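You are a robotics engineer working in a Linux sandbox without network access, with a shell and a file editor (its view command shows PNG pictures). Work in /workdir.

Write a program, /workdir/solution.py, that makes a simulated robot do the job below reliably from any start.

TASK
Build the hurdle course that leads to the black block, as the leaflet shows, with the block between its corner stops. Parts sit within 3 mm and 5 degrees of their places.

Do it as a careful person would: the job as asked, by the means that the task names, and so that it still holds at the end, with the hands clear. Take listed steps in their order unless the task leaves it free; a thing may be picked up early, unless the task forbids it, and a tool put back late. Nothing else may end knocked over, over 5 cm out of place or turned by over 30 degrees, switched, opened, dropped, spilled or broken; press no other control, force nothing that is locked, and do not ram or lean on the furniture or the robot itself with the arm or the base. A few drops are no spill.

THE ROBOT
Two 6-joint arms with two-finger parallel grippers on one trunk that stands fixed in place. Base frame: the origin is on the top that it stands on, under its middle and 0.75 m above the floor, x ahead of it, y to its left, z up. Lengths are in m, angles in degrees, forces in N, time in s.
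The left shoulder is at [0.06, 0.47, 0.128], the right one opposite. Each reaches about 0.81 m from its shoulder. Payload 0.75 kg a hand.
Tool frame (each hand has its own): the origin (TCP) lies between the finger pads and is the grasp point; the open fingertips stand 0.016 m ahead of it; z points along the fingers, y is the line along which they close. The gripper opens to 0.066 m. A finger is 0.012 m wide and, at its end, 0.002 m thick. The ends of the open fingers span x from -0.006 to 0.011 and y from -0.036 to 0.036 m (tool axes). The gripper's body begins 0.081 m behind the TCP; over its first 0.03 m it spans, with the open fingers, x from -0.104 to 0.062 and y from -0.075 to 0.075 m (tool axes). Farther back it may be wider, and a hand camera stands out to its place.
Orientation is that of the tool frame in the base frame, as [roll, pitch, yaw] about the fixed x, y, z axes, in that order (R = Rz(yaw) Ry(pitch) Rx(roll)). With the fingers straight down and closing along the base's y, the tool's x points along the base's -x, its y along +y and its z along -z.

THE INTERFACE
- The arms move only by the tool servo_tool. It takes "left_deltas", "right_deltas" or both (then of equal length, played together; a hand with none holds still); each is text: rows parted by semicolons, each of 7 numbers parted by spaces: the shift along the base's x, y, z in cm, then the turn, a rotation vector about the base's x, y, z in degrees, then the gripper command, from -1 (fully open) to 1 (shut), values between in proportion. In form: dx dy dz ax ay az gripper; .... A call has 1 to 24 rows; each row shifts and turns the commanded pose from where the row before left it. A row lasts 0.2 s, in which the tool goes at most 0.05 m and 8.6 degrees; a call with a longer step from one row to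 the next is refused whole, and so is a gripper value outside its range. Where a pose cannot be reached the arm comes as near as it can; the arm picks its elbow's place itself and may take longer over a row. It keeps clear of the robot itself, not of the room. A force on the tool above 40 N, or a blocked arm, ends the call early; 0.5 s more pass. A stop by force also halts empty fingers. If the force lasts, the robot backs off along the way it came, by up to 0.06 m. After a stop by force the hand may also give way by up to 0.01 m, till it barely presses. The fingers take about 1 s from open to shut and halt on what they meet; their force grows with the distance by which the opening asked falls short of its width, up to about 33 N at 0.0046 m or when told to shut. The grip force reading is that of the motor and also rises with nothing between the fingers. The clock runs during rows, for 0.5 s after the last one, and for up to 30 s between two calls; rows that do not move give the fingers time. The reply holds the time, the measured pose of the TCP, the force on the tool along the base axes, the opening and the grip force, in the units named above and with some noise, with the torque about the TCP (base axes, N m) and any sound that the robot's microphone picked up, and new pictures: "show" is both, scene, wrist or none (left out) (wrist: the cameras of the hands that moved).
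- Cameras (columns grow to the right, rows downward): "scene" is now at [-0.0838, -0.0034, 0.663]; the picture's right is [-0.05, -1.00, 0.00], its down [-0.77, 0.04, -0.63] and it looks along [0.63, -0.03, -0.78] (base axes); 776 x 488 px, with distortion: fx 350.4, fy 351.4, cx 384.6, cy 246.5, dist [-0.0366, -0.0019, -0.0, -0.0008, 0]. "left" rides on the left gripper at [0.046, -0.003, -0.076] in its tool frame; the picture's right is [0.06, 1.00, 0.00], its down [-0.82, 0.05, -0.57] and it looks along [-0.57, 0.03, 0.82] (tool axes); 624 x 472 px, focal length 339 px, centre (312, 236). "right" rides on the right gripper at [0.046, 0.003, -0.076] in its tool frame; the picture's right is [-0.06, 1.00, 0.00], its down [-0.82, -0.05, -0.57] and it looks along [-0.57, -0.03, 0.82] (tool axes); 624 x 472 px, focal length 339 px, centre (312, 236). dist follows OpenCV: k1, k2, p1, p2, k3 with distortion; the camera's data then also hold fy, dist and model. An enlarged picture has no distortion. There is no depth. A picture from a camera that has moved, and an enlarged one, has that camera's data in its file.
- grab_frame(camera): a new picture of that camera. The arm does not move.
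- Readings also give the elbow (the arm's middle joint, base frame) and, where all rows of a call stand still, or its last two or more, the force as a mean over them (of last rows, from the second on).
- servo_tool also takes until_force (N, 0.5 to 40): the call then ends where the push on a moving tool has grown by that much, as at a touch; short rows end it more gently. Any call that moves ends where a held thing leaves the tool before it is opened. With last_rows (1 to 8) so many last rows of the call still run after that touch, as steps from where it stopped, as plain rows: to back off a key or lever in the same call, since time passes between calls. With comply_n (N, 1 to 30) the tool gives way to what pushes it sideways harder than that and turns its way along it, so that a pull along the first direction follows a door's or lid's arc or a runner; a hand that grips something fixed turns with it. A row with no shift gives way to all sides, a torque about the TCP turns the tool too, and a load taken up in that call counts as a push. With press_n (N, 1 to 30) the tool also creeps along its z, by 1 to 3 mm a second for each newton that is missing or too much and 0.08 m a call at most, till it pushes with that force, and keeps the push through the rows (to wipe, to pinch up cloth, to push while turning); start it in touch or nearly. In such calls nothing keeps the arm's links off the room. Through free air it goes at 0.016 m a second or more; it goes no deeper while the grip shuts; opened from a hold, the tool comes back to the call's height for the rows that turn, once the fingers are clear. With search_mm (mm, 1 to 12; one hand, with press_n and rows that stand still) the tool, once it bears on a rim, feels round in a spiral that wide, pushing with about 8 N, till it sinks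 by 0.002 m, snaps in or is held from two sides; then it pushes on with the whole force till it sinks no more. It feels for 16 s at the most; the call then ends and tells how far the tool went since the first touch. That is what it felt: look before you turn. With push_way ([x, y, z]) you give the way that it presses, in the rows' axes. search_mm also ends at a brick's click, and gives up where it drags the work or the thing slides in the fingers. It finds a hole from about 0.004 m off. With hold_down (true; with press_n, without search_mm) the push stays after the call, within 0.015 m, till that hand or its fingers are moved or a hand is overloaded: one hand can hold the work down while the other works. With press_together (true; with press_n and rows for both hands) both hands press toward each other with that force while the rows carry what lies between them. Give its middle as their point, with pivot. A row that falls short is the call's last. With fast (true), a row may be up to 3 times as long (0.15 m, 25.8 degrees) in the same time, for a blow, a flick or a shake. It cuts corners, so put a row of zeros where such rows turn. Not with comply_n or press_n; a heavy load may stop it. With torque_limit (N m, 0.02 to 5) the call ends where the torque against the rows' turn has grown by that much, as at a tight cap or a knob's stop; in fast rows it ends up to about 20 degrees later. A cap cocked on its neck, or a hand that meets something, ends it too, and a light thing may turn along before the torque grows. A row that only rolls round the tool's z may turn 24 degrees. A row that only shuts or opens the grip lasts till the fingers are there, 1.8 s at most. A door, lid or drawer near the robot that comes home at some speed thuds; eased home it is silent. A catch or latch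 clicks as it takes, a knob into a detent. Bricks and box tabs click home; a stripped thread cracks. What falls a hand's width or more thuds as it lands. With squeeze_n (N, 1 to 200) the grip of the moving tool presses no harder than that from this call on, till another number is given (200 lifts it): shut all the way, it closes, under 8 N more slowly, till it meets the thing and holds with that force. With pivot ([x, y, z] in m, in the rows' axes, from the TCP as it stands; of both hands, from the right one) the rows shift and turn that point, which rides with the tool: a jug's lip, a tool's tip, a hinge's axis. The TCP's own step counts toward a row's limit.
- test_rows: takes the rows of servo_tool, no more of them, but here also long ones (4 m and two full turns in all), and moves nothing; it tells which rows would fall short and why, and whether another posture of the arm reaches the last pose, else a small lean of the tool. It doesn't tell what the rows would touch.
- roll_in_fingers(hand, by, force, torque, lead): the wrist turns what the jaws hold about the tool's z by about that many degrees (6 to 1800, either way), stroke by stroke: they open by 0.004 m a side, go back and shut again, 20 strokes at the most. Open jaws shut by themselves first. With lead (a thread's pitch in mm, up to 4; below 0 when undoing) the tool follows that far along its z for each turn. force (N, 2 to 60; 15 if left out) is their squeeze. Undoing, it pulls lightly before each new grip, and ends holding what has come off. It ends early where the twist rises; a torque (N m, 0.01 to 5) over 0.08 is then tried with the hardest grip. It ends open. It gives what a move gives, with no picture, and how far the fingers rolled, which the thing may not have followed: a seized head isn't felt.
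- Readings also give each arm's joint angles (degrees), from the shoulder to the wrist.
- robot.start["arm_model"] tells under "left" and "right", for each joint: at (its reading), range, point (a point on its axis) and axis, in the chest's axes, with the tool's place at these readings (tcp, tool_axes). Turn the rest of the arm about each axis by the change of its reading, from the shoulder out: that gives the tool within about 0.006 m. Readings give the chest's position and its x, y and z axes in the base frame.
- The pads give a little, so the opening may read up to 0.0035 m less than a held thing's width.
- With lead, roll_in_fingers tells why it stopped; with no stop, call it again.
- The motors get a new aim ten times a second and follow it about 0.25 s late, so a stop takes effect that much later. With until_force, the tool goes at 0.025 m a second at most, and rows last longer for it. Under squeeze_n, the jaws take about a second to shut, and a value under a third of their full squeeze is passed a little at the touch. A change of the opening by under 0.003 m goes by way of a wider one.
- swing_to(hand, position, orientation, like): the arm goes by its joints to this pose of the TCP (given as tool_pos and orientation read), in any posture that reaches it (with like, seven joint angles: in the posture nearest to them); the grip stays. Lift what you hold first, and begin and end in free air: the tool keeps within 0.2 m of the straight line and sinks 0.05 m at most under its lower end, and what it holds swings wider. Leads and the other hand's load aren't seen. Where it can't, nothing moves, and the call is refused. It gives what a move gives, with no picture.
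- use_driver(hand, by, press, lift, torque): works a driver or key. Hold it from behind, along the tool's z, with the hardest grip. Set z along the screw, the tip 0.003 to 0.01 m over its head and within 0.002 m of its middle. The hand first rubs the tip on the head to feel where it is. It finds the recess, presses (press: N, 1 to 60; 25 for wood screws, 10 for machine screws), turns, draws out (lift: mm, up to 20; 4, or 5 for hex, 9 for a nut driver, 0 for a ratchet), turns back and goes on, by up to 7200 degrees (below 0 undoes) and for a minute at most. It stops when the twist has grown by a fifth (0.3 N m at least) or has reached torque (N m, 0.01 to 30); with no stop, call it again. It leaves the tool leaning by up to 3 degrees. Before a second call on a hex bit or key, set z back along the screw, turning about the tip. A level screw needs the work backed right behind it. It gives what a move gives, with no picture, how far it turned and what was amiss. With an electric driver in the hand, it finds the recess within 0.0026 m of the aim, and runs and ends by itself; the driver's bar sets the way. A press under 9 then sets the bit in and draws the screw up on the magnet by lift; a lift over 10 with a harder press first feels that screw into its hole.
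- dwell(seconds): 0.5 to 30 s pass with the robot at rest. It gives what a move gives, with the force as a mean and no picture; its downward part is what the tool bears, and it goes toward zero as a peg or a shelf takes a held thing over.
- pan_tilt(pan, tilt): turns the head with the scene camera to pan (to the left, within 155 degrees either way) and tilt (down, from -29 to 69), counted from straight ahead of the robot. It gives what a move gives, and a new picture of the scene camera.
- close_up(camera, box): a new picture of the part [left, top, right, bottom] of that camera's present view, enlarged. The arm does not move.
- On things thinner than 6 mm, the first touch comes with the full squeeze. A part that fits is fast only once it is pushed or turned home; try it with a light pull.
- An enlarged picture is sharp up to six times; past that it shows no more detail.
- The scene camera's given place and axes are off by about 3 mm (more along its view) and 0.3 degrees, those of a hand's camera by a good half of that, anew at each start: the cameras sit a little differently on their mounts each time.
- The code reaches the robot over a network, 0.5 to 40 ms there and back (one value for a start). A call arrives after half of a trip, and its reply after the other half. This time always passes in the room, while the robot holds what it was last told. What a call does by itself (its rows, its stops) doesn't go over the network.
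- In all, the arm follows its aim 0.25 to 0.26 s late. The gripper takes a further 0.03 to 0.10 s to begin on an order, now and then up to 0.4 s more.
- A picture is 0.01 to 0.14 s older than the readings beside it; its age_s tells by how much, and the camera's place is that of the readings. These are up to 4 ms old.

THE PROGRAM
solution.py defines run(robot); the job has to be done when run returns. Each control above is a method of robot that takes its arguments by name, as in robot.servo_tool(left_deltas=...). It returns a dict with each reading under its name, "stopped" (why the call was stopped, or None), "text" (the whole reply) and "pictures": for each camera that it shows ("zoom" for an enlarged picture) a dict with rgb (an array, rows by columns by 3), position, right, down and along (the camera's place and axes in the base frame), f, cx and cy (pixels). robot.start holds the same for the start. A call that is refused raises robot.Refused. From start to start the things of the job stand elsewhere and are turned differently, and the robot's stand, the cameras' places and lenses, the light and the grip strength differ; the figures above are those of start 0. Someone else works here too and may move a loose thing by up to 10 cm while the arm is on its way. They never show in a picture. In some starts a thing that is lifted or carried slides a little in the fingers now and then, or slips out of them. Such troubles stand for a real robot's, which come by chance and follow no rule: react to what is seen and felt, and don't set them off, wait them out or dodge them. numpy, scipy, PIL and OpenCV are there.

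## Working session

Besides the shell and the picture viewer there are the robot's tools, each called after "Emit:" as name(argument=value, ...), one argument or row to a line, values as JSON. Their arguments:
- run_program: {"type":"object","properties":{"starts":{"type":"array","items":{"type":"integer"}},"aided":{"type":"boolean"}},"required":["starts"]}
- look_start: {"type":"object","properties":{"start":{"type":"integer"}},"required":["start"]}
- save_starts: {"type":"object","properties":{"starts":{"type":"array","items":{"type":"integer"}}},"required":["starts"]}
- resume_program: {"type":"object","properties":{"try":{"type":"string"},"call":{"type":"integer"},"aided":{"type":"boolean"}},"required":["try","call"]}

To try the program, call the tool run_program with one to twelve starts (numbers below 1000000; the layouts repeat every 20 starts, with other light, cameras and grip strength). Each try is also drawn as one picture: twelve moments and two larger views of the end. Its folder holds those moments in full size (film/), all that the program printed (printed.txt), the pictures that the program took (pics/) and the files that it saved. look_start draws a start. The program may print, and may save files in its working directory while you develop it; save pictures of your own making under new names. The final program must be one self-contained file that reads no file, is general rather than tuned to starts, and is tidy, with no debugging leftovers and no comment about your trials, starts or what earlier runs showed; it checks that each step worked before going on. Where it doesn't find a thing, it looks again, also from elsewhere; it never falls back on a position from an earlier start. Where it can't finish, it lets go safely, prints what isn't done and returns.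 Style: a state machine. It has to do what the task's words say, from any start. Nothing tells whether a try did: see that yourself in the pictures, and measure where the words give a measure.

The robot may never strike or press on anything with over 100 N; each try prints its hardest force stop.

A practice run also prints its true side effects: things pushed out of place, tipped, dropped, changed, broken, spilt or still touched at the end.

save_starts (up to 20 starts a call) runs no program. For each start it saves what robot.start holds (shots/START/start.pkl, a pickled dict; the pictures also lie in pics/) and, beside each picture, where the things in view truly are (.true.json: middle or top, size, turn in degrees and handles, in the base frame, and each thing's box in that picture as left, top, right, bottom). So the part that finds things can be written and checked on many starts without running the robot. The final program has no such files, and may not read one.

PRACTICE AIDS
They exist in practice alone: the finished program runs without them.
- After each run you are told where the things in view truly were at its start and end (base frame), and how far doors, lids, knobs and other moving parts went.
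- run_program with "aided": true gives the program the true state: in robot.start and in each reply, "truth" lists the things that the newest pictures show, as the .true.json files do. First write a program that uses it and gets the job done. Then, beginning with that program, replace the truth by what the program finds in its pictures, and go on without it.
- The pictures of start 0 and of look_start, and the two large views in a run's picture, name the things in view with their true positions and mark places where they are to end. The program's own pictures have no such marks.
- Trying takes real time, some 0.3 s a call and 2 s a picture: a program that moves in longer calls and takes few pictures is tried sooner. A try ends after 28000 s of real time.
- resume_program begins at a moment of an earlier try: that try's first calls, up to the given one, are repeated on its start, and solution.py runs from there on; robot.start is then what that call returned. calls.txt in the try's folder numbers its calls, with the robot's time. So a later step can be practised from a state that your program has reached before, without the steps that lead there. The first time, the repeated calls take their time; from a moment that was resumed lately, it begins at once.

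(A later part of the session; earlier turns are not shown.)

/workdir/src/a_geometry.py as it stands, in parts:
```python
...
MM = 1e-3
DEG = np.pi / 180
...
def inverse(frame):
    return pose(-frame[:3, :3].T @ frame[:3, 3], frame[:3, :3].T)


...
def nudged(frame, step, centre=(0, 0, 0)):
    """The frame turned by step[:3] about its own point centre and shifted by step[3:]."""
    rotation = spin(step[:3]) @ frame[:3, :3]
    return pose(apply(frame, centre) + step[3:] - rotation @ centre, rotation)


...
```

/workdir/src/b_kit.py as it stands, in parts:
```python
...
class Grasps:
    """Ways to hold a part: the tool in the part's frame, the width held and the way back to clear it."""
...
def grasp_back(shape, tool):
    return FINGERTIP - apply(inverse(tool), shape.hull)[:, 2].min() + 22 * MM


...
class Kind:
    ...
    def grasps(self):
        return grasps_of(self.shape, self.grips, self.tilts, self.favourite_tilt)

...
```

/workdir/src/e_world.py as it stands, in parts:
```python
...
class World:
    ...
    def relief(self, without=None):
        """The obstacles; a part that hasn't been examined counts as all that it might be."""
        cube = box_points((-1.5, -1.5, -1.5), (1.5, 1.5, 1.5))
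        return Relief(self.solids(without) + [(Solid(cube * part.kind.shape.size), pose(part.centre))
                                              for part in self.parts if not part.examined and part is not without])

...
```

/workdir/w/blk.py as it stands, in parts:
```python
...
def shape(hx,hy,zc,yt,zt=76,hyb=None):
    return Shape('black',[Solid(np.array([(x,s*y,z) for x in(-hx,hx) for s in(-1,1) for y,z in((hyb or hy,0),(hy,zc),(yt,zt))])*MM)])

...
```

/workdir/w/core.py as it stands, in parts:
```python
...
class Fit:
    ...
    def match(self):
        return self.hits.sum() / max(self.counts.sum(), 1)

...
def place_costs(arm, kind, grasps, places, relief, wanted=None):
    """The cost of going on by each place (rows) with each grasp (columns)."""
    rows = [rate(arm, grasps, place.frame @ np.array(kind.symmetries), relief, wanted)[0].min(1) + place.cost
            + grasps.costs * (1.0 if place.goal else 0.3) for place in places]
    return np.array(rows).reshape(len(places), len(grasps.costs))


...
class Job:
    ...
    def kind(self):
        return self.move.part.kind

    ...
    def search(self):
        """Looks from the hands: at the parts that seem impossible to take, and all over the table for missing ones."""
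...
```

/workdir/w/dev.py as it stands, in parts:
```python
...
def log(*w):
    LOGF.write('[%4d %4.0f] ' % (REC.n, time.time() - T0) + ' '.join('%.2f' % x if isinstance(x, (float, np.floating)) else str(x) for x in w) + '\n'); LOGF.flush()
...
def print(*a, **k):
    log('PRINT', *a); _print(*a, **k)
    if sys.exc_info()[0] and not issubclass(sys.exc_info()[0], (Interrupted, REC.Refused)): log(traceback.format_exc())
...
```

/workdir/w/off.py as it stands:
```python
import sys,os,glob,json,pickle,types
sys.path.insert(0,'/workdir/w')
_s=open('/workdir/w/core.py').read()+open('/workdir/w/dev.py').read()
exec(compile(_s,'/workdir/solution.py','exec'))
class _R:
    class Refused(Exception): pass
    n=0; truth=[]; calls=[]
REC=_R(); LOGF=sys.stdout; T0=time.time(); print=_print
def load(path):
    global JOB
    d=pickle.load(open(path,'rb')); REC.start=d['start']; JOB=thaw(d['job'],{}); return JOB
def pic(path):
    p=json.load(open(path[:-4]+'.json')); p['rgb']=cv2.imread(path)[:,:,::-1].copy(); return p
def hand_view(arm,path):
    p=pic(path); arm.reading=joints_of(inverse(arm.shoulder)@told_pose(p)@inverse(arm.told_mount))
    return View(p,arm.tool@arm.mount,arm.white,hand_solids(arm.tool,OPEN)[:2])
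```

```bash
cd /workdir; cat runs/013_start60/log.txt | grep -v -e learn -e ' sight' | cut -c1-210 | head -150
```

```text
[  30   41] SET_UP -> CALIBRATE 
[  73  107] CALIBRATE -> SURVEY 
[  79  115] SURVEY -> EXAMINE 
[  82  118]   remeasure bar True [1.   0.57] [108  62] rot[-0.2  0.4 -0.3] mm[-1.   0.3 -0.7] truth e=[-1.7 -0.1 -0.2] tilt 0/171 yaw 27.0/117.0
[  82  118] EXAMINE -> EXAMINE 
[  86  124]   remeasure corner stop True [0.98 0.85] [99 64] rot[-0.4 -0.   0.4] mm[-1.4  0.3 -0.1] truth e=[-1.4  0.7 -0.7] tilt 1/0 yaw -97.6/-97.0
[  87  125]   remeasure corner stop True [0.98 0.75] [102  81] rot[-77.3 -36.7 -49.9] mm[  7.1  -5.2 -10.3] truth e=[-1.2 -0.1 -0.5] tilt 38/40 yaw -26.4/-27.0
[  88  127]   remeasure bar True [1.   0.78] [103  83] rot[ 0.5 -0.   0.7] mm[-1.4  0.4 -0.4] truth e=[-1.1 -0.   0.6] tilt 0/0 yaw 87.6/-2.0
[  88  127] EXAMINE -> EXAMINE 
[  91  131]   remeasure bar True [0.98 0.75] [102  76] rot[  -0.2    0.  -179.8] mm[-0.8  0.  -0.8] truth e=[-1.   0.5 -0.5] tilt 0/9 yaw 3.2/93.0
[  91  131] EXAMINE -> EXAMINE 
[  94  135]   remeasure corner stop True [0.89 0.99] [99 74] rot[-1.1 -1.4  0.4] mm[-1.   0.   0.1] truth e=[-1.   0.2 -0.6] tilt 0/0 yaw -97.8/-97.0
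[  95  137]   remeasure corner stop True [0.97 0.81] [102  61] rot[-0.1 -0.1  0.3] mm[-1.4  0.1 -0.7] truth e=[-1.   0.6 -1.2] tilt 0/0 yaw -97.6/-97.0
[  95  137] EXAMINE -> EXAMINE 
[  99  143]   remeasure start cone True [0.98 0.99] [63 79] rot[-96.4 -31.4 -84.2] mm[-10.4   3.3   9.3] truth e=[-0.9  0.6 -0.5] tilt 0/0 yaw 13.4/-164.0
[  99  143] EXAMINE -> EXAMINE 
[ 102  146]   remeasure block True [0.87 0.71] [118  97] rot[ 0.7 -0.2  0.3] mm[ 0.8  0.5 -3. ] truth e=[ 0.7  0.7 -2.6] tilt 1/0 yaw 116.7/-154.0
[ 102  146] EXAMINE -> EXAMINE 
[ 108  156]   remeasure green post True [0.81 0.81] [89 91] rot[ 0.1 -0.1  0.1] mm[ 1.2 -0.  -2.2] truth e=[ 1.7  0.3 -2.4] tilt 0/0 yaw 84.1/174.0
[ 108  156] EXAMINE -> EXAMINE 
[ 111  161]   remeasure green post True [0.99 0.91] [118 114] rot[-0.  -0.2 -0.6] mm[ 1.8  0.9 -1.2] truth e=[ 1.5  0.9 -1.5] tilt 0/0 yaw 45.5/137.0
[ 111  161] EXAMINE -> EXAMINE 
[ 114  165]   remeasure yellow post True [0.99 0.58] [73 47] rot[-0.   0.1  1. ] mm[ 0.2  1.7 -2.3] truth e=[ 0.   1.7 -2.3] tilt 0/0 yaw 169.7/-101.0
[ 115  167]   remeasure yellow post True [0.87 1.  ] [74 82] rot[-0.   0.1 -0.1] mm[ 0.8  1.1 -1.4] truth e=[ 0.4  1.1 -1.4] tilt 0/0 yaw 168.8/-101.0
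[ 115  167] EXAMINE -> EXAMINE 
[ 118  170]   remeasure blue post True [0.7  0.52] [43 46] rot[ -0.2  -0.4 -85. ] mm[0.3 1.2 1.3] truth e=[-0.   0.6  1.3] tilt 1/0 yaw 83.5/-101.0
[ 119  172]   remeasure blue post True [0.98 0.76] [64 64] rot[  -0.1   -0.5 -179.2] mm[ 0.1  1.  -1.6] truth e=[-0.3  0.6 -1.6] tilt 0/0 yaw 169.1/-101.0
[ 119  172] EXAMINE -> EXAMINE 
[ 119  172] EXAMINE -> CHOOSE 
[ 119  172] == done 0 known 15
[ 119  172] CHOOSE -> INSPECT corner stop right cost 0.3 w28 open 44 lean 1 at [ 407. -351.   39.]
[ 122  178]   remeasure corner stop True [0.97 0.85] [86 62] rot[-0.1 -0.4 -0.3] mm[ 0.4  0.2 -0.5] truth e=[-1.1  0.8 -1.2] tilt 1/0 yaw -97.9/-97.0
[ 122  178] INSPECT -> GRASP corner stop right cost 0.3 w28 open 44 lean 1 at [ 408. -351.   39.]
[ 127  182] GRASP -> CARRY 
[ 129  184]   held [0.83 0.97] [65 56] rot[ 0.5 -1.   0.7] mm[-0.2  0.6 -0.1] w 27.00 truth e=[-0.3  0.2 -0.9] tilt 1/0 yaw -98.4/-98.0
[ 129  195] CARRY -> SEAT spot [ 405. -342.   20.] lean 1
[ 131  203]   held [0.85 0.54] [68 31] rot[0.2 0.1 0.2] mm[-0.  0.  0.] w 27.00 truth e=[-0.4  0.1 -0.5] tilt 1/1 yaw -98.6/-98.0
[ 134  205] SEAT -> RELEASE 
[ 138  209]   remeasure corner stop True [0.98] [89] rot[-0.2 -0.1  0.5] mm[0.2 0.2 0. ] truth e=[-0.8  0.1 -1.1] tilt 1/0 yaw -97.4/-97.0
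[ 138  209] RELEASE -> SURVEY 
[ 143  214] SURVEY -> EXAMINE 
[ 143  214] EXAMINE -> CHOOSE 
[ 143  214] == done 0 known 15
[ 143  215] CHOOSE -> INSPECT corner stop right cost 0.3 w28 open 44 lean 1 at [ 408. -351.   39.]
[ 145  218]   remeasure corner stop True [0.97] [86] rot[-0.  -0.2  0.1] mm[ 0.1 -0.1  0.4] truth e=[-0.8 -0.1 -0.8] tilt 0/0 yaw -97.3/-97.0
[ 145  218] INSPECT -> GRASP corner stop right cost 0.3 w28 open 44 lean 0 at [ 408. -351.   39.]
[ 150  223] GRASP -> CARRY 
[ 152  225]   held [0.86 0.81] [69 47] rot[ 0.6 -0.7  0.4] mm[-0.1  0.7  0.5] w 27.00 truth e=[-0.7  0.1 -0.4] tilt 1/0 yaw -97.7/-97.0
[ 153  228] CARRY -> SEAT corner stop 1 lean 1
[ 155  230]   held [0.95 0.  ] [75  0] rot[-0.5 -0.2 -0.5] mm[-0.   0.1  0.1] w 27.00 truth e=[-0.6  0.5 -1.3] tilt 1/0 yaw 0.8/1.0
[ 163  239]   push False [ 1.4 0.1 23. ] [ 0.7 0.1 18.4] [ 1. -0.2 13.8] [ 0.7 -0.7 11.4] [-0.8 -0.5 12.7] [-0.5 -0.1 15. ] *[ 1.7 2.2 10.1]
[ 167  243]   held [0.77 0.  ] [73  0] rot[-0.3 -0.  -0.3] mm[ 0.1  0.  -0.1] w 27.00 truth e=[-0.3  0.9 -0.6] tilt 1/0 yaw -0.2/0.0
[ 172  248]   push False [ 1.5 -0.4 22.6] [ 0.2 1.2 18.7] [-0.4 0.1 15.3] *[-0.3 1.  8.5]
[ 176  252]   held [0.8 0. ] [74  0] rot[-0.4  0.  -0.2] mm[ 0.1  0.1 -0.1] w 27.00 truth e=[-0.2  0.4 -1.1] tilt 1/0 yaw 0.3/0.0
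[ 182  257]   push False [-0.1 0.1 23.8] [-0.8 -1.3 15.4] [-0.3 -1.7 14.3] [ 0.4 -0.2 14.1] *[0.4 1.9 9.6]
[ 186  261]   held [0.74 0.  ] [73  0] rot[-0.4 -0.1 -0.2] mm[ 0.1  0.  -0.1] w 27.00 truth e=[-1.1 -0.  -0.7] tilt 1/0 yaw 0.2/0.0
[ 191  266]   push False [ 0.7 1.7 24.9] [ 0.  0.5 18.5] [-0.6 -0.3 13.8] *[-1.2 1.4 8.7]
[ 195  270]   held [0.74 0.  ] [74  0] rot[-0.6 -0.  -0.3] mm[ 0.1  0.1 -0.2] w 27.00 truth e=[-0.3  0.3 -0. ] tilt 1/1 yaw 0.2/0.0
[ 202  277]   push False [-0.3 0.9 24.3] [ 0.9 -1.1 18.8] [-0.1 -1. 13.2] [-1.5 0.3 13.2] [-0.8 -0.2 14.6] *[ 2.6 1.8 10. ]
[ 206  281]   held [0.71 0.  ] [74  0] rot[-0.2  0.9 -0. ] mm[0.1 0.  0. ] w 27.00 truth e=[-0.9  0.3 -1. ] tilt 1/1 yaw -0.2/-1.0
[ 212  286]   push True [ 1.4 0.7 23. ] [ 0.8 0.1 17.7] [ 0.2 -0.9 13.4] [ 0.4 0.5 13.3] *[-0.1 0.1 -0.4]
[ 212  286] SEAT -> RELEASE 
[ 217  290]   check corner stop 1 0.98 [90] rot[-0.1  2.7  0.2] mm[-0.8  0.6 -0.9]
[ 217  290] RELEASE -> SURVEY 
[ 223  297] SURVEY -> EXAMINE 
[ 223  297] EXAMINE -> CHOOSE 
[ 223  297] == done 1 known 15
[ 223  297] CHOOSE -> INSPECT corner stop right cost 0.3 w28 open 44 lean 0 at [ 430. -215.   39.]
[ 226  301]   remeasure corner stop True [0.94 0.91] [97 70] rot[ 0.2 -0.1  0.2] mm[0.3 0.5 0.3] truth e=[-0.7  1.1 -1. ] tilt 0/0 yaw -97.4/-97.0
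[ 226  301] INSPECT -> GRASP corner stop right cost 0.3 w28 open 44 lean 0 at [ 430. -214.   39.]
[ 231  306] GRASP -> CARRY 
[ 233  307]   held [0.96 1.  ] [86 38] rot[1.4 2.  0.1] mm[0.6 0.4 0.3] w 27.00 truth e=[-0.1  0.8  0. ] tilt 2/0 yaw -97.2/-97.0
[ 234  310] CARRY -> SEAT corner stop 4 lean 3
[ 236  312]   held [0.98 1.  ] [88 13] rot[ 0.2 -1.8  0. ] mm[-0.1  0.1 -0. ] w 27.00 truth e=[ 0.3  1.  -1. ] tilt 2/3 yaw -90.4/-90.0
[ 241  316]   push True [-0.7 0.9 23.3] [ 1.1 -0.7 17.9] [ 0.3 0.5 13.8] *[-0.3 0.1 -0.6]
[ 241  316] SEAT -> RELEASE 
[ 246  320]   check corner stop 4 0.98 [99] rot[ 0.4 -0.5 -0.1] mm[ 0.5  0.7 -0.6]
[ 246  320] RELEASE -> SURVEY 
[ 252  329] SURVEY -> EXAMINE 
[ 252  329] EXAMINE -> CHOOSE 
[ 252  329] == done 2 known 15
[ 252  329] CHOOSE -> INSPECT corner stop right cost 0.3 w28 open 44 lean 0 at [ 422. -277.   39.]
[ 255  334]   remeasure corner stop True [0.96 0.88] [98 66] rot[ 0.  -0.3  0.4] mm[ 0.   0.1 -0.4] truth e=[-1.   0.3 -0.9] tilt 0/0 yaw -97.4/-97.0
[ 255  334] INSPECT -> GRASP corner stop right cost 0.3 w28 open 44 lean 0 at [ 422. -277.   39.]
[ 260  339] GRASP -> CARRY 
[ 262  341]   held [0.8 1. ] [86 31] rot[1.2 1.2 0.4] mm[0.5 0.4 0.1] w 27.00 truth e=[-0.9  0.3 -0.1] tilt 2/0 yaw -98.3/-98.0
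[ 263  345] CARRY -> SEAT corner stop 3 lean 2
[ 265  347]   held [0.87 1.  ] [84 52] rot[ 0.3 -1.1  0. ] mm[-0.1  0.1  0.2] w 27.00 truth e=[ 0.2  0.7 -0.2] tilt 1/2 yaw 179.9/-180.0
[ 273  357]   push True [ 0.3 -0.7 23.2] [-0.5 -0.8 14.2] [ 0.6 0.6 13.2] [ 0.1 0.9 14.8] [-1.9 -1.7 12.4] [-0.6 -0.7 14.7] *[ 0.6 -0.1 -0.3]
[ 273  357] SEAT -> RELEASE 
[ 278  362]   check corner stop 3 1.00 [101] rot[-0.3 -0.4  0.5] mm[ 0.5 -0.3 -0.5]
[ 278  362] RELEASE -> SURVEY 
[ 284  372] SURVEY -> EXAMINE 
[ 284  372] EXAMINE -> CHOOSE 
[ 284  372] == done 3 known 15
[ 284  372] CHOOSE -> INSPECT corner stop right cost 4.4 w38 open 54 lean 8 at [ 510. -395.   21.]
[ 287  377]   remeasure corner stop True [0.99 0.85] [101  92] rot[0.2 0.3 0. ] mm[0.2 0.1 0.5] truth e=[-1.  0.  0.] tilt 38/40 yaw -26.4/-27.0
[ 287  377] INSPECT -> GRASP corner stop right cost 4.4 w38 open 54 lean 8 at [ 510. -395.   22.]
[ 292  383] GRASP -> CARRY 
[ 294  385]   held [0.93 0.45] [94 33] rot[ 0.2  1.2 -0.1] mm[0.3 0.8 0.3] w 38.20 truth e=[-1.   0.1  0.1] tilt 39/40 yaw -26.8/-27.0
[ 295  390] CARRY -> SEAT corner stop 2 lean 31
[ 297  392]   held [0.88 0.79] [91 69] rot[0.3 0.9 0.1] mm[ 0.  -0.   0.1] w 38.20 truth e=[-0.9  0.4 -0.6] tilt 1/1 yaw 90.1/90.0
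[ 304  401]   push False [-0.2 0.7 23.1] [-1.2 -0.1 17.7] [-1.2 -0.8 13.9] [ 2.9 2.2 16.4] [-0.7 -0. 12.3] *[-0.6 0.8 8.5]
[ 308  406]   held [0.88 0.79] [91 69] rot[ 0.2 -0.   0.1] mm[ 0.  -0.  -0.1] w 38.20 truth e=[-1.   0.3 -0.7] tilt 1/1 yaw 90.0/90.0
[ 313  412]   push False [-1.2 -1.1 25.5] [ 1.9 0.2 19.2] [ 0.2 0.5 14.8] *[-0.9 2.  8.8]
[ 317  417]   held [0.87 0.72] [90 66] rot[-0.   3.8  0.8] mm[ 0.2  0.  -0.5] w 38.20 truth e=[-0.8  0.3 -0.5] tilt 4/3 yaw 89.3/89.0
[ 325  427]   push False [-0.5 0.1 23.7] [-1.3 -0.6 16.8] [ 0.9 0.6 13.7] [-1.2 -1. 13.2] [ 1.2 1. 14.8] [-1.1 -1. 12.4] *[-0.6 1.6 9.4]
[ 329  432]   held [0.88 0.72] [91 64] rot[-0.   0.3  0.1] mm[ 0.   0.  -0.1] w 38.20 truth e=[-1.2  0.7 -0.6] tilt 0/1 yaw 90.2/90.0
[ 334  437]   push False [ 1.3 1.2 25.3] [ 1.2 0.2 20.7] [ 0.7 0.1 15. ] *[ 0.4 2.7 10.2]
[ 338  443]   held [0.87 0.72] [89 67] rot[-0.1  2.6  0.3] mm[ 0.1  0.  -0.2] w 38.20 truth e=[-0.7  0.3 -0.8] tilt 2/2 yaw 89.7/90.0
[ 343  449]   push False [ 0.  0.2 23.6] [-0. -0.7 17.9] [-0.1 0.4 13.9] *[-0.5 1.3 9. ]
[ 347  453]   held [0.8  0.74] [82 70] rot[0.2 4.1 0.8] mm[ 0.2  0.  -0.4] w 38.20 truth e=[-0.3  0.1 -0.4] tilt 4/4 yaw 89.1/89.0
[ 352  460]   push False [ 0.3 -0. 23.7] [ 0.1 0.1 17.4] [ 0.2 0.2 13.7] *[0.3 0.2 8.5]
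[ 356  466]   held [0.81 0.76] [83 70] rot[0.5 1.  0.3] mm[ 0.1 -0.  -0.2] w 38.20 truth e=[-0.4 -0.  -0.3] tilt 1/0 yaw 89.5/90.0
[ 361  472]   push True [-0.2 0.8 23.5] [-0.6 -0.1 18.4] [-0.4 0. 13.5] *[-0.3 0.2 -0. ]
[ 361  472] SEAT -> RELEASE 
[ 365  477]   check corner stop 2 1.00 [70] rot[-0.  -0.3 -0.1] mm[-0.2  0.6 -0.4]
[ 365  477] RELEASE -> SURVEY 
[ 371  488] SURVEY -> EXAMINE 
[ 371  488] EXAMINE -> CHOOSE 
[ 371  488] == done 4 known 15
[ 371  488] CHOOSE -> INSPECT block left cost 3.9 w51 open 66 lean 40 at [487. -64.  57.]
[ 374  497]   remeasure block True [0.77] [53] rot[-0.4  0.1 -0.5] mm[ 3.1 -6.1 -1.4] truth e=[ 3.8 -5.4 -4. ] tilt 1/0 yaw 116.2/-154.0
[ 374  497] INSPECT -> GRASP block left cost 4.0 w51 open 66 lean 40 at [490. -70.  55.]
[ 382  509] GRASP -> CARRY 
[ 384  512]   held [0.28 0.81] [14 75] rot[-1.3  0.1  0.8] mm[ 3.1  1.1 -6.3] w 50.40 truth e=[ 0.9  0.2 -1.1] tilt 2/1 yaw 116.7/-153.0
[ 385  517] CARRY -> SEAT block lean 40
[ 387  520]   held [0.44 0.  ] [22  0] rot[0. 0. 0.] mm[0. 0. 0.] w 50.40 truth e=[ 1.2  1.2 -1.2] tilt 1/1 yaw -180.0/-90.0
[ 392  526]   push True [-0.9 -0.3 24.1] [ 0.2 0. 20.2] [ 0.2 0.1 20.4] *[ 0.4 0.3 -0.5]
[ 392  526] SEAT -> RELEASE 
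[ 396  531]   check block 0.95 [63] rot[-0.1  0.5 -0.3] mm[ 0.2 -1.4 -1.3]
[ 396  531] RELEASE -> SURVEY 
[ 402  538] SURVEY -> EXAMINE 
[ 402  538] EXAMINE -> CHOOSE 
[ 402  538] == done 5 known 15
[ 402  539] CHOOSE -> INSPECT blue post left cost 0.1 w18 open 34 lean 1 at [395. 484.  85.]
[ 404  542]   remeasure blue post True [0.93 0.88] [56 74] rot[ 0.3  0.1 -4.6] mm[ 0.3 -0.3 -2.6] truth e=[ 0.3  0.3 -1.3] tilt 0/0 yaw 78.9/-101.0
[ 404  542] INSPECT -> GRASP blue post left cost 0.1 w18 open 34 lean 0 at [395. 484.  83.]
[ 411  549] GRASP -> CARRY 
[ 413  551]   held [0.84 1.  ] [57 53] rot[0.2 0.  1. ] mm[ 0.7  0.1 -0.3] w 16.90 truth e=[-0.   0.3 -0.9] tilt 0/0 yaw 77.7/-101.0
[ 415  555] CARRY -> SEAT near blue post lean 0
[ 417  556]   held [0.72 1.  ] [48 19] rot[-0.2 -0.2 -0.1] mm[-0.1  0.1  0.3] w 16.90 truth e=[-0.6  0.4 -0.8] tilt 0/0 yaw 0.1/-179.0
[ 422  560]   push True [ 1.6 0. 24.1] [-0.5 -0.7 18.8] [-0.3 -0. 13.8] *[ 0.5 0. -0.3]
[ 422  560] SEAT -> RELEASE 
[ 427  564]   check near blue post 0.87 [53] rot[ 0.  -0.1  0.5] mm[-0.4 -0.4 -0.8]
[ 427  564] RELEASE -> SURVEY 
[ 433  571] SURVEY -> EXAMINE 
[ 433  571] EXAMINE -> CHOOSE 
[ 433  571] == done 6 known 15
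[ 433  571] CHOOSE -> INSPECT blue post left cost 0.2 w18 open 34 lean 10 at [463. 471.  83.]
```

```bash
cd /workdir; cat > w/sum.py <<'E'
import sys,re,glob
for d in sys.argv[1:]:
  for d in sorted(glob.glob(f'/workdir/runs/{d}*')):
    L=open(d+'/log.txt').read().split('\n'); print('##',d.split('/')[-1]); line=''
    for l in L:
        b=l[12:].strip(); n=l[1:5].strip()
        if b.startswith('CHOOSE -> INSPECT'): print(line) if line else 0; m=re.match(r'CHOOSE -> INSPECT (.*) (left|right) cost (\S+) (w\d+) open \d+ lean (\d+)',b); line=f'{n} {m[1]} {m[2][0]} c{m[3]} {m[4]} l{m[5]}:'
        elif b.startswith('INSPECT -> INSPECT'): line+=' re'
        elif b.startswith('INSPECT -> CHOOSE'): line+=' rechoose'
        elif b.startswith('CARRY -> SEAT'): line+=' ->'+b[13:]
        elif b.startswith('push'): line+=' P' if 'True' in b else ' x'
        elif b.startswith('check'): line+=' chk'+re.sub(r'\s+',' ',b[b.index('.')-2:])
        elif b.startswith('held') or (b.startswith('remeasure')):
            v=[float(x) for x in re.search(r'\[([^\]]*)\]',b)[1].split()]
            if v[0]<.6: line+=f' ({b.split()[0]}@{n} {v})'
        elif b.startswith(('PRINT','STOPPED','SOUND','Traceback')) or 'SEARCH' in b or 'RECOVER' in b or b.startswith('VERIFY'): line+=f' !!{n} '+b[:110]
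        elif b.startswith('verify'):
            v=float(b.split()[2]); e=[float(x) for x in re.findall(r'-?\d+\.\d*',b[b.index('rot'):])]
            if v<.7 or max(map(abs,e[:3]))>3 or max(map(abs,e[3:]))>1.5: line+='\n   '+re.sub(r'\s+',' ',b)
    print(line, L[-2][:12])
E
python w/sum.py 013; ls runs/013_start60/dbg | head -40 | tr '\n' ' '; cd runs/013_start60/dbg; python - <<'E'
import cv2,numpy as np
ims=[cv2.imread(f) for f in ('0118_pre.jpg','0404_pre.jpg','0413_held.jpg','0427_chk.jpg')]
w=max(i.shape[1] for i in ims); ims=[np.pad(i,((0,0),(0,w-i.shape[1]),(0,0))) for i in ims]
cv2.imwrite('/workdir/w/a.png',cv2.resize(np.vstack([np.hstack(ims[:2]),np.hstack(ims[2:])]),None,fx=.75,fy=.75,interpolation=cv2.INTER_AREA))
E
```

```text
## 013_start54
118 corner stop r c0.3 w28 l1: -> corner stop 1 lean 1 P chk 0.98 [89] rot[ 0.4 -0.1 0.2] mm[-0.3 1.1 -1. ]
147 corner stop r c0.3 w28 l0: -> corner stop 4 lean 1 P chk 0.98 [100] rot[ 0.3 -0.6 -0. ] mm[ 0.6 0.8 -0.9]
179 corner stop r c1.3 w28 l1: -> corner stop 2 lean 1 P chk 0.97 [89] rot[-0. 0.2 0.3] mm[-0.4 0.6 -0.3]
209 corner stop r c12.4 w28 l9: re -> corner stop 3 lean 10 P chk 0.96 [94] rot[-0.1 -0.9 0.8] mm[ 0. 0. -0.2]
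244 block r c0.4 w51 l10: -> block lean 10 P chk 0.99 [84] rot[-0.2 -0.1 -0. ] mm[ 0.6 -0.2 -1.2]
274 blue post l c0.1 w18 l0: -> far blue post lean 1 P chk 1.00 [59] rot[ 0. 0.1 -0. ] mm[ 0.4 0.1 -1.6]
302 blue post l c0.1 w18 l0: -> near blue post lean 1 P chk 1.00 [57] rot[0. 0. 0.9] mm[-0.1 0.1 -1.1]
331 yellow post l c0.1 w18 l0: -> near yellow post lean 0 P chk 1.00 [71] rot[-0. -0.1 0. ] mm[ 0.5 -0.3 -1. ]
360 yellow post l c0.2 w18 l1: -> far yellow post lean 0 P chk 1.00 [70] rot[-0. -0. -0.3] mm[ 0.3 -0.4 -1.7]
390 green post l c0.1 w18 l10: -> near green post lean 10 P chk 0.98 [96] rot[-0.4 -0. -0.4] mm[-0.1 0.3 -0.6]
418 green post l c3.3 w18 l10: re -> far green post lean 6 P chk 1.00 [85] rot[-0. 0. -0.1] mm[-0.1 0.5 -1.4]
452 start cone r c8.4 w26 l25: -> spot [  90. -150.   11.] lean 24
477 start cone l c3.4 w26 l25: -> start cone lean 25 P chk 1.00 [69] rot[-0.6 1.5 -2. ] mm[ 0.4 0.8 -0.6]
509 bar r c2.1 w12 l0: -> bar on the green posts lean 30 P chk 0.97 [58] rot[-0. -0.6 -0.5] mm[-0.2 1.4 -2.1]
539 bar r c1.5 w12 l5: -> bar on the yellow posts lean 20 P chk 0.90 [61] rot[-0. -0.4 -0. ] mm[-0.7 0.1 -1.3]
568 bar r c1.2 w12 l0: re re -> bar on the blue posts lean 11 P chk 0.97 [64] rot[-0. -0.3 0. ] mm[-0.5 0.4 -1.3]
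   verify black 0.60 [114] rot[-0.3 0.1 -0.1] mm[ 2.4 -0.2 -0.1]
   verify purple 1.00 [67] rot[-0.6 0.2 4.6] mm[ 0.4 0.5 -0.2]
   verify black 0.95 [110] rot[ 1.3 -2.5 0.1] mm[ 2.4 0.1 -2.8] !!618 PRINT The block does not sit right. chk 0.95 [105] rot[ 1.3 -2.5 0.1] mm[ 2.4 0.1 -2.8] !!618 VERIFY -> SURVEY
624 block r c0.1 w51 l3: rechoose
   verify purple 1.00 [67] rot[-0.5 0.8 11.2] mm[-0.2 0.4 -0. ] !!644 VERIFY -> FINISH [ 644  883] 
## 013_start60
119 corner stop r c0.3 w28 l1: -> spot [ 405. -342.   20.] lean 1
143 corner stop r c0.3 w28 l1: -> corner stop 1 lean 1 x x x x x P chk 0.98 [90] rot[-0.1 2.7 0.2] mm[-0.8 0.6 -0.9]
223 corner stop r c0.3 w28 l0: -> corner stop 4 lean 3 P chk 0.98 [99] rot[ 0.4 -0.5 -0.1] mm[ 0.5 0.7 -0.6]
252 corner stop r c0.3 w28 l0: -> corner stop 3 lean 2 P chk 1.00 [101] rot[-0.3 -0.4 0.5] mm[ 0.5 -0.3 -0.5]
284 corner stop r c4.4 w38 l8: -> corner stop 2 lean 31 x x x x x x P chk 1.00 [70] rot[-0. -0.3 -0.1] mm[-0.2 0.6 -0.4]
371 block l c3.9 w51 l40: (held@384 [0.28, 0.81]) -> block lean 40 (held@387 [0.44, 0.0]) P chk 0.95 [63] rot[-0.1 0.5 -0.3] mm[ 0.2 -1.4 -1.3]
402 blue post l c0.1 w18 l1: -> near blue post lean 0 P chk 0.87 [53] rot[ 0. -0.1 0.5] mm[-0.4 -0.4 -0.8]
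433 blue post l c0.2 w18 l10: -> far blue post lean 10 P chk 1.00 [62] rot[ 0. -0.3 -0.6] mm[ 1.3 -0.4 -1.5]
461 yellow post l c0.2 w18 l0: -> near yellow post lean 1 P chk 1.00 [71] rot[ 0.1 -0.1 0.5] mm[ 0.2 0.2 -1.1]
491 yellow post l c0.2 w18 l0: -> far yellow post lean 1 P chk 1.00 [70] rot[ 0.1 -0. 0. ] mm[-0.3 0.1 -1.5]
527 green post l c0.2 w18 l10: -> near green post lean 10 P chk 0.96 [98] rot[-0.3 -0.1 0.1] mm[ 0.1 -0.5 -0.9]
560 green post l c2.3 w18 l30: -> far green post lean 31 P chk 1.00 [103] rot[ 0.1 -0.8 0.4] mm[ 0.9 -0.1 -0.9]
593 start cone r c8.2 w26 l25: -> spot [140. 100.  11.] lean 24
621 start cone l c3.5 w26 l25: -> spot [ 175. -140.   11.] lean 25
647 start cone l c3.4 w26 l25: -> spot [155. -80.  11.] lean 24
676 start cone l c3.4 w26 l25: -> start cone lean 25 P chk 1.00 [65] rot[ 1.5 -0.1 3.8] mm[-0.2 -0.2 -0.2]
708 bar r c3.3 w12 l0: -> bar on the green posts lean 41 P chk 0.97 [57] rot[-0. -0.2 -0.3] mm[-0.4 0.4 -0.8]
740 bar r c2.5 w12 l0: re re -> bar on the yellow posts lean 20 P chk 0.90 [60] rot[0. 0.5 0.1] mm[-0.8 0.3 -1.2]
779 bar r c1.0 w12 l10: -> bar on the blue posts lean 14 P chk 1.00 [68] rot[ 0. 2.1 -0.4] mm[0.6 0.9 1.5]
   verify yellow 0.51 [53] rot[ 0.1 -0.8 0.1] mm[-0.1 0.4 -0.1]
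   verify purple 1.00 [65] rot[ -0.7 0.4 -11.8] mm[-0.3 -0.2 0. ] !!825 VERIFY -> FINISH [ 825 1108] 
0082_pre.jpg 0086_pre.jpg 0087_pre.jpg 0088_pre.jpg 0091_pre.jpg 0094_pre.jpg 0095_pre.jpg 0099_pre.jpg 0102_pre.jpg 0108_pre.jpg 0111_pre.jpg 0114_pre.jpg 0115_pre.jpg 0118_pre.jpg 0119_pre.jpg 0122_pre.jpg 0129_held.jpg 0131_held.jpg 0138_pre.jpg 0145_pre.jpg 0152_held.jpg 0155_held.jpg 0167_held.jpg 0176_held.jpg 0186_held.jpg 0195_held.jpg 0206_held.jpg 0217_chk.jpg 0226_pre.jpg 0233_held.jpg 0236_held.jpg 0246_chk.jpg 0255_pre.jpg 0262_held.jpg 0265_held.jpg 0278_chk.jpg 0287_pre.jpg 0294_held.jpg 0297_held.jpg 0308_held.jpg 
```

View /workdir/w/a.png

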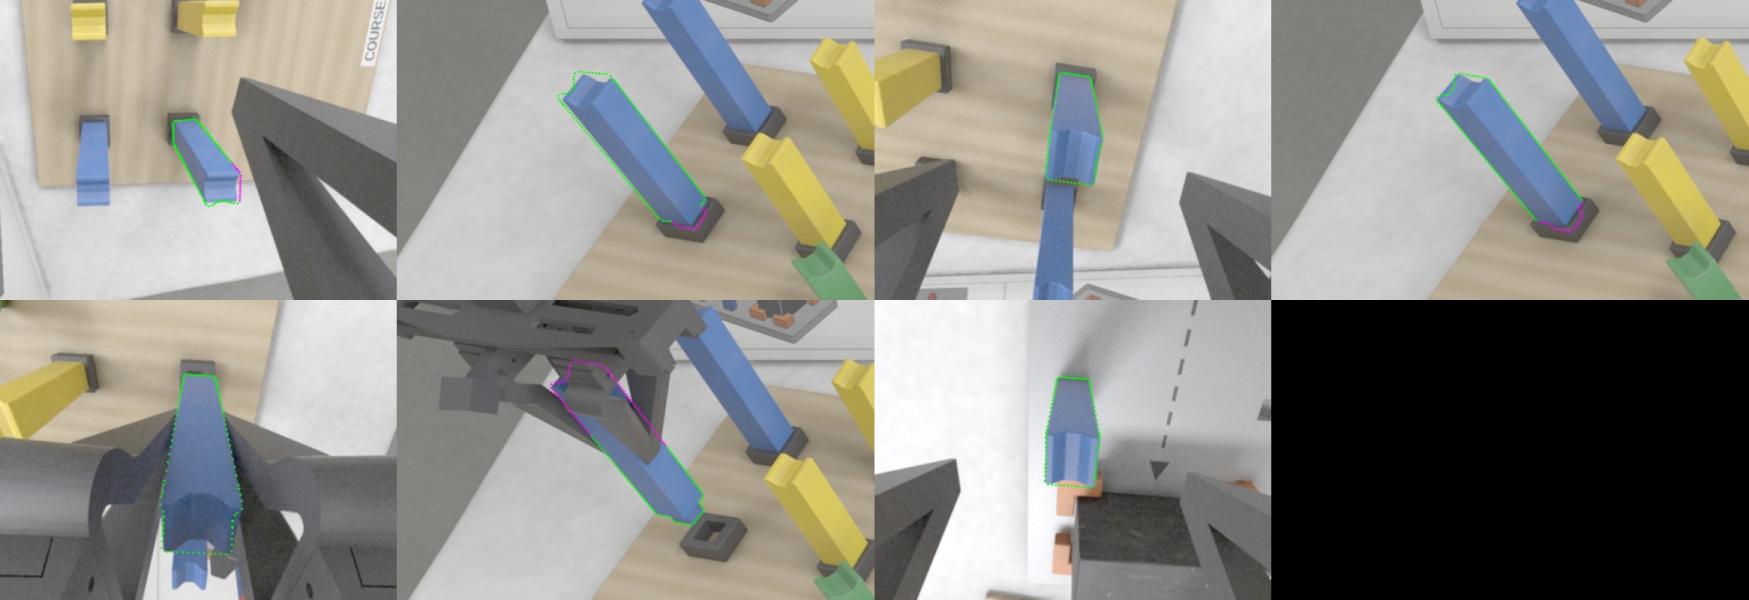

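```bash
cd /workdir; sed -n '/^\[ 593/,/^\[ 700/p' runs/013_start60/log.txt | grep -v -e learn -e ' sight' -e SURVEY -e EXAMINE| cut -c1-190; cd w; cat > t1.py <<'E'
from off import *
J=load('/workdir/runs/013_start60/st/0127_CARRY.pkl'); W=J.world; arm=J.arm; kind=J.kind
for held in (J.held, nudged(J.held,np.r_[.5*DEG,-1*DEG,.7*DEG,-.2*MM,.6*MM,-.1*MM],kind.shape.centre)):
    tool=inverse(held); print(tool.round(4), J.move.grasp)
    g=Grasps(tool[None], kind.grasps.widths[[J.move.grasp]], np.array([grasp_back(kind.shape, tool)]), np.zeros(1))
    print(place_costs(arm,kind,g,J.move.places,W.relief())[:,0],len(J.move.places))
E
python t1.py
```

```text
[ 593  744] == done 11 known 15
[ 593  764] CHOOSE -> INSPECT start cone right cost 8.2 w26 open 42 lean 25 at [ 533. -186.   30.]
[ 597  778]   remeasure start cone True [1. 1.] [77 80] rot[0.  0.  4.9] mm[ 0.5 -0.3  0.3] truth e=[-0.5  0.3 -0.2] tilt 0/0 yaw 18.3/-164.0
[ 597  779] INSPECT -> GRASP start cone right cost 8.3 w26 open 42 lean 25 at [ 533. -186.   30.]
[ 602  785] GRASP -> CARRY 
[ 604  787]   held [0.88 0.  ] [63  0] rot[ 0.5 -1.3  1.9] mm[ 0.4  0.8 -1. ] w 24.70 truth e=[-1.2 -0.3 -0.4] tilt 1/0 yaw 16.5/-164.0
[ 606  793] CARRY -> SEAT spot [140. 100.  11.] lean 24
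[ 608  795]   held [0.9 1. ] [65  9] rot[0.2 0.3 0.3] mm[-0.1 -0.   0.2] w 24.70 truth e=[ 0.4  0.3 -0.3] tilt 0/1 yaw 89.5/-90.0
[ 611  798] SEAT -> RELEASE 
[ 615  802]   remeasure start cone True [0.99] [80] rot[-0.2 -0.   4.5] mm[ 0.7  1.4 -0.3] truth e=[-0.6  0.5 -0.5] tilt 0/0 yaw -85.5/-89.0
[ 621  810] == done 11 known 15
[ 621  810] CHOOSE -> INSPECT start cone left cost 3.5 w26 open 42 lean 25 at [139. 102.  30.]
[ 624  814]   remeasure start cone True [1.] [78] rot[ 0.1 -0.  -6.6] mm[ 0.3 -0.2 -0.2] truth e=[-0.3  0.2 -0.7] tilt 0/0 yaw -92.1/-89.0
[ 624  814] INSPECT -> GRASP start cone left cost 3.4 w26 open 42 lean 25 at [139. 102.  30.]
[ 629  819] GRASP -> CARRY 
[ 631  820]   held [0.67 0.  ] [56  0] rot[-1.4 -0.9 -2.6] mm[ 0.1  0.3 -0.2] w 24.40 truth e=[-0.4  0.4 -0.6] tilt 1/0 yaw -89.4/-90.0
[ 632  849] CARRY -> SEAT spot [ 175. -140.   11.] lean 25
[ 634  851]   held [0.82 0.  ] [68  0] rot[-0.2  0.3 -0.6] mm[0.1 0.1 0.1] w 24.40 truth e=[-0.2  0.3 -0.3] tilt 0/1 yaw -134.2/-135.0
[ 637  853] SEAT -> RELEASE 
[ 641  857]   remeasure start cone True [0.99] [75] rot[ 0.1 -0.1 -4. ] mm[-0.8  0.4 -0.7] truth e=[-0.   0.5 -0.9] tilt 0/0 yaw 41.0/-136.0
[ 647  865] == done 11 known 15
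[ 647  865] CHOOSE -> INSPECT start cone left cost 3.4 w26 open 42 lean 25 at [ 173. -138.   29.]
[ 650  871]   remeasure start cone True [1.] [78] rot[-0.1 -0.1  2.8] mm[ 0.4 -0.  -0. ] truth e=[ 0.4  0.5 -0.9] tilt 0/0 yaw 43.8/-136.0
[ 650  871] INSPECT -> GRASP start cone left cost 3.4 w26 open 42 lean 25 at [ 173. -138.   29.]
[ 658  878] GRASP -> CARRY 
[ 660  879]   held [0.76 0.  ] [64  0] rot[-0.5 -0.9 -0.1] mm[ 0.2  0.2 -0.3] w 24.70 truth e=[-0.6 -0.  -0.8] tilt 1/0 yaw 44.3/-136.0
[ 661  910] CARRY -> SEAT spot [155. -80.  11.] lean 24
[ 663  912]   held [0.85 0.  ] [71  0] rot[-0.1  0.2 -0.3] mm[ 0.   0.1 -0. ] w 24.70 truth e=[-0.  -0.2 -0.9] tilt 0/1 yaw 0.9/-180.0
[ 666  915] SEAT -> RELEASE 
[ 670  920]   remeasure start cone True [1.] [83] rot[ 0.  -0.1 -2.3] mm[-1.6  0.2 -0.5] truth e=[ 0.1  0.3 -0.7] tilt 0/0 yaw -2.3/179.0
[ 676  930] == done 11 known 15
[ 676  930] CHOOSE -> INSPECT start cone left cost 3.4 w26 open 42 lean 25 at [153. -78.  30.]
[ 679  936]   remeasure start cone True [1.] [81] rot[-0.1 -0.1  0.5] mm[-0.1 -0.3 -0.2] truth e=[ 0.1  0.  -0.9] tilt 0/0 yaw -1.8/179.0
[ 679  936] INSPECT -> GRASP start cone left cost 3.4 w26 open 42 lean 25 at [153. -78.  29.]
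[ 687  943] GRASP -> CARRY 
[ 689  944]   held [0.85 1.  ] [71  7] rot[-0.2 -0.7 -0.1] mm[ 0.1  0.3 -0.2] w 24.70 truth e=[-0.4 -0.1 -0.8] tilt 1/0 yaw -1.7/179.0
[ 690  948] CARRY -> SEAT start cone lean 25
[ 692  950]   held [0.75 1.  ] [63 36] rot[-0.9  0.4 -1.5] mm[-0.   0.1  0.1] w 24.70 truth e=[-0.4  0.7  0.3] tilt 0/1 yaw 2.0/-179.0
[ 697  955]   push True [ 0.1 0.2 21.4] [ 0.2 -0.3 17.4] [-0.3 0.4 14.3] *[ 0.8 -0.2 0.2]
[ 697  955] SEAT -> RELEASE 
[ 702  962]   check start cone 1.00 [65] rot[ 1.5 -0.1  3.8] mm[-0.2 -0.2 -0.2]
[ 708  969] == done 12 known 15
[ 708  970] CHOOSE -> INSPECT bar right cost 3.3 w12 open 28 lean 0 at [ 284. -488.   18.]
[ 710  974]   remeasure bar True [0.97] [64] rot[ 0.2 -0.4 -0. ] mm[ 0.6  0.5 -0.9] truth e=[-1.1  0.3 -1.1] tilt 0/171 yaw 27.0/117.0
[ 710  974] INSPECT -> GRASP bar right cost 5.3 w12 open 28 lean 0 at [ 285. -487.   19.]
[ 715  980] GRASP -> CARRY 
[ 717  981]   held [0.89 0.62] [49 51] rot[-0.   0.4  0.1] mm[ 0.8  0.8 -0.8] w 10.90 truth e=[-1.1  0.4 -0.4] tilt 0/170 yaw 27.1/117.0
[ 719  988] CARRY -> SEAT bar on the green posts lean 41
[ 721  989]   held [0.87 0.94] [48 49] rot[ 0.  -0.1 -0.1] mm[-0.1  0.   0.1] w 10.90 truth e=[ 0.8  0.8 -0.3] tilt 41/150 yaw 0.0/90.0
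[ 729  997]   push True [ 1.7 -1.7 22.5] [-2.  0.6 15.5] [ 1.6 0.9 14.4] [1. 0.4 6.1] [-0.7 0.2 4.4] [1.5 0.6 7.4] *[-0.5 -1.3 -0.1]
[ 729  997] SEAT -> RELEASE 
[ 734 1002]   check bar on the green posts 0.97 [57] rot[-0.  -0.2 -0.3] mm[-0.4  0.4 -0.8]
[ 740 1011] == done 13 known 15
[ 740 1011] CHOOSE -> INSPECT bar right cost 2.5 w12 open 28 lean 0 at [ 249. -366.   26.]
[ 742 1015]   remeasure bar True [0.97 0.63] [65 64] rot[ 0.  -0.5  0.1] mm[ 0.8  0.4 -0.5] truth e=[-0.3  0.9 -1. ] tilt 1/9 yaw 3.3/93.0
[ 742 1015] INSPECT -> INSPECT bar right cost 3.2 w12 open 28 lean 11 at [ 232. -366.   27.]
[ 744 1017]   remeasure bar True [0.97] [62] rot[ 0.  -0.6 -0. ] mm[ 1.3  0.1 -1.7] truth e=[ 1.   1.  -2.6] tilt 1/9 yaw 3.3/93.0
[ 744 1017] INSPECT -> INSPECT bar right cost 3.8 w12 open 28 lean 1 at [ 256. -365.   26.]
[ 746 1019]   remeasure bar True [0.97 0.69] [65 70] rot[-0.   0.7 -0.1] mm[-1.4  0.   2. ] truth e=[-0.4  1.  -0.6] tilt 0/9 yaw 3.1/93.0
[ 746 1019] INSPECT -> GRASP bar right cost 2.5 w12 open 28 lean 0 at [ 250. -365.   26.]
[ 754 1026] GRASP -> CARRY 
[ 756 1027]   held [0.98 0.73] [53 40] rot[-0.   0.1 -0.5] mm[0.3 0.7 0. ] w 10.90 truth e=[-1.   0.5 -0.6] tilt 1/13 yaw 3.7/94.0
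[ 758 1034] CARRY -> SEAT bar on the yellow posts lean 20
[ 760 1036]   held [0.95 1.  ] [55 16] rot[0.  0.  0.2] mm[-0.1  0.   0. ] w 10.90 truth e=[ 0.1 -0.2 -0.3] tilt 20/33 yaw 179.8/-90.0
[ 768 1044]   push True [-3.8 -0.1 19.4] [-2.4 -1. 11.9] [-1.5 0.3 11.8] [ 1. -1.7 10.5] [-0.6 -1.9 7.4] [ 0.2 -1.4 7.2] *[-0.8 1.9 -0.1]
[ 768 1044] SEAT -> RELEASE 
[ 773 1049]   check bar on the yellow posts 0.90 [60] rot[0.  0.5 0.1] mm[-0.8  0.3 -1.2]
[ 779 1057] == done 14 known 15
[ 779 1057] CHOOSE -> INSPECT bar right cost 1.0 w12 open 28 lean 10 at [ 550. -341.   18.]
[ 782 1062]   remeasure bar True [1.   0.83] [69 86] rot[-0.1  0.  -0.1] mm[ 0.2 -0.   0.1] truth e=[-0.9 -0.   0.8] tilt 0/0 yaw 87.5/-2.0
[ 782 1062] INSPECT -> GRASP bar right cost 1.0 w12 open 28 lean 10 at [ 550. -341.   18.]
[ 787 1067] GRASP -> CARRY 
[ 789 1068]   held [0.98 0.64] [64 52] rot[-0.1 -0.2  0.3] mm[0.7 0.9 0.5] w 10.90 truth e=[-1.3  0.4  1. ] tilt 1/4 yaw 86.9/-3.0
[ 790 1072] CARRY -> SEAT bar on the blue posts lean 14
[ 792 1073]   held [0.95 0.  ] [62  0] rot[ 0.  -0.1 -0.1] mm[-0.   0.   0.1] w 10.90 truth e=[0.4 0.8 0.3] tilt 10/14 yaw -180.0/90.0
[ 799 1081]   push True [-0.4 -0.9 11.7] [-0.4 -0.4 9.9] [ 0.7 0.1 10.1] [ 0.5 -0.8 8.5] [-0.1 -0.1 7.7] *[1.1 1.6 1.7]
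[ 799 1081] SEAT -> RELEASE 
[ 804 1087]   check bar on the blue posts 1.00 [68] rot[ 0.   2.1 -0.4] mm[0.6 0.9 1.5]
[ 810 1096] == done 15 known 15
[ 810 1096] CHOOSE -> VERIFY bar right cost 1.0 w12 open 28 lean 10 at [ 550. -341.   18.]
[ 811 1097]   verify orange 0.96 [81] rot[ 0.2 -0.3 -1. ] mm[ 0.5 -0.2 -0.2]
[ 812 1097]   verify orange 1.00 [37] rot[1.  1.  1.6] mm[ 0.5 -0.1 -0. ]
[ 813 1098]   verify orange 0.96 [54] rot[-0.4  1.2  0.4] mm[ 0.8 -0.3 -0.1]
[ 814 1099]   verify orange 0.97 [99] rot[ 0.4 -0.2  0.6] mm[ 1.2  0.4 -0.3]
[ 815 1100]   verify black 0.70 [113] rot[-0.2  1.  -0.5] mm[-1.  -0.7 -0. ]
[ 816 1101]   verify blue 0.94 [64] rot[-0.  -0.6  0.2] mm[0.2 0.3 0. ]
[ 817 1102]   verify blue 0.85 [74] rot[-0.1 -0.6  1. ] mm[-0.2  0.1 -0.1]
[ 818 1102]   verify yellow 0.51 [53] rot[ 0.1 -0.8  0.1] mm[-0.1  0.4 -0.1]
[ 819 1103]   verify yellow 0.99 [67] rot[ 0.  -0.8  1.2] mm[ 0.4  0.4 -0.1]
[ 820 1104]   verify green 1.00 [54] rot[ 0.2 -0.9  0.5] mm[ 0.2  0.  -0.2]
[ 821 1105]   verify green 1.00 [65] rot[ 0.2 -0.9  0.7] mm[ 0.4  0.  -0.2]
[ 822 1105]   verify purple 1.00 [65] rot[ -0.7   0.4 -11.8] mm[-0.3 -0.2  0. ]
[ 823 1106]   verify red 0.95 [99] rot[-0.  -0.1  0.1] mm[-1.2 -0.1  0.1]
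[ 824 1107]   verify red 0.96 [99] rot[ 0.  -0.  -0.1] mm[-0.9  0.3  0. ]
[ 825 1108]   verify red 0.94 [96] rot[ 0.   1.5 -0.6] mm[1.1 0.8 0.1]
[ 825 1108] VERIFY -> FINISH 
[ 825 1108] FINISH -> DONE 
[[-0.   -1.   -0.    0.01]
 [-1.   -0.   -0.    0.  ]
 [ 0.   -0.   -1.    0.02]
 [ 0.    0.    0.    1.  ]] 54
[2.51 2.6  2.63 2.52] 4
[[ 0.01 -1.   -0.01  0.01]
 [-1.   -0.01 -0.02  0.  ]
 [ 0.02  0.01 -1.    0.02]
 [ 0.    0.    0.    1.  ]] 54
[inf inf inf inf] 4
```

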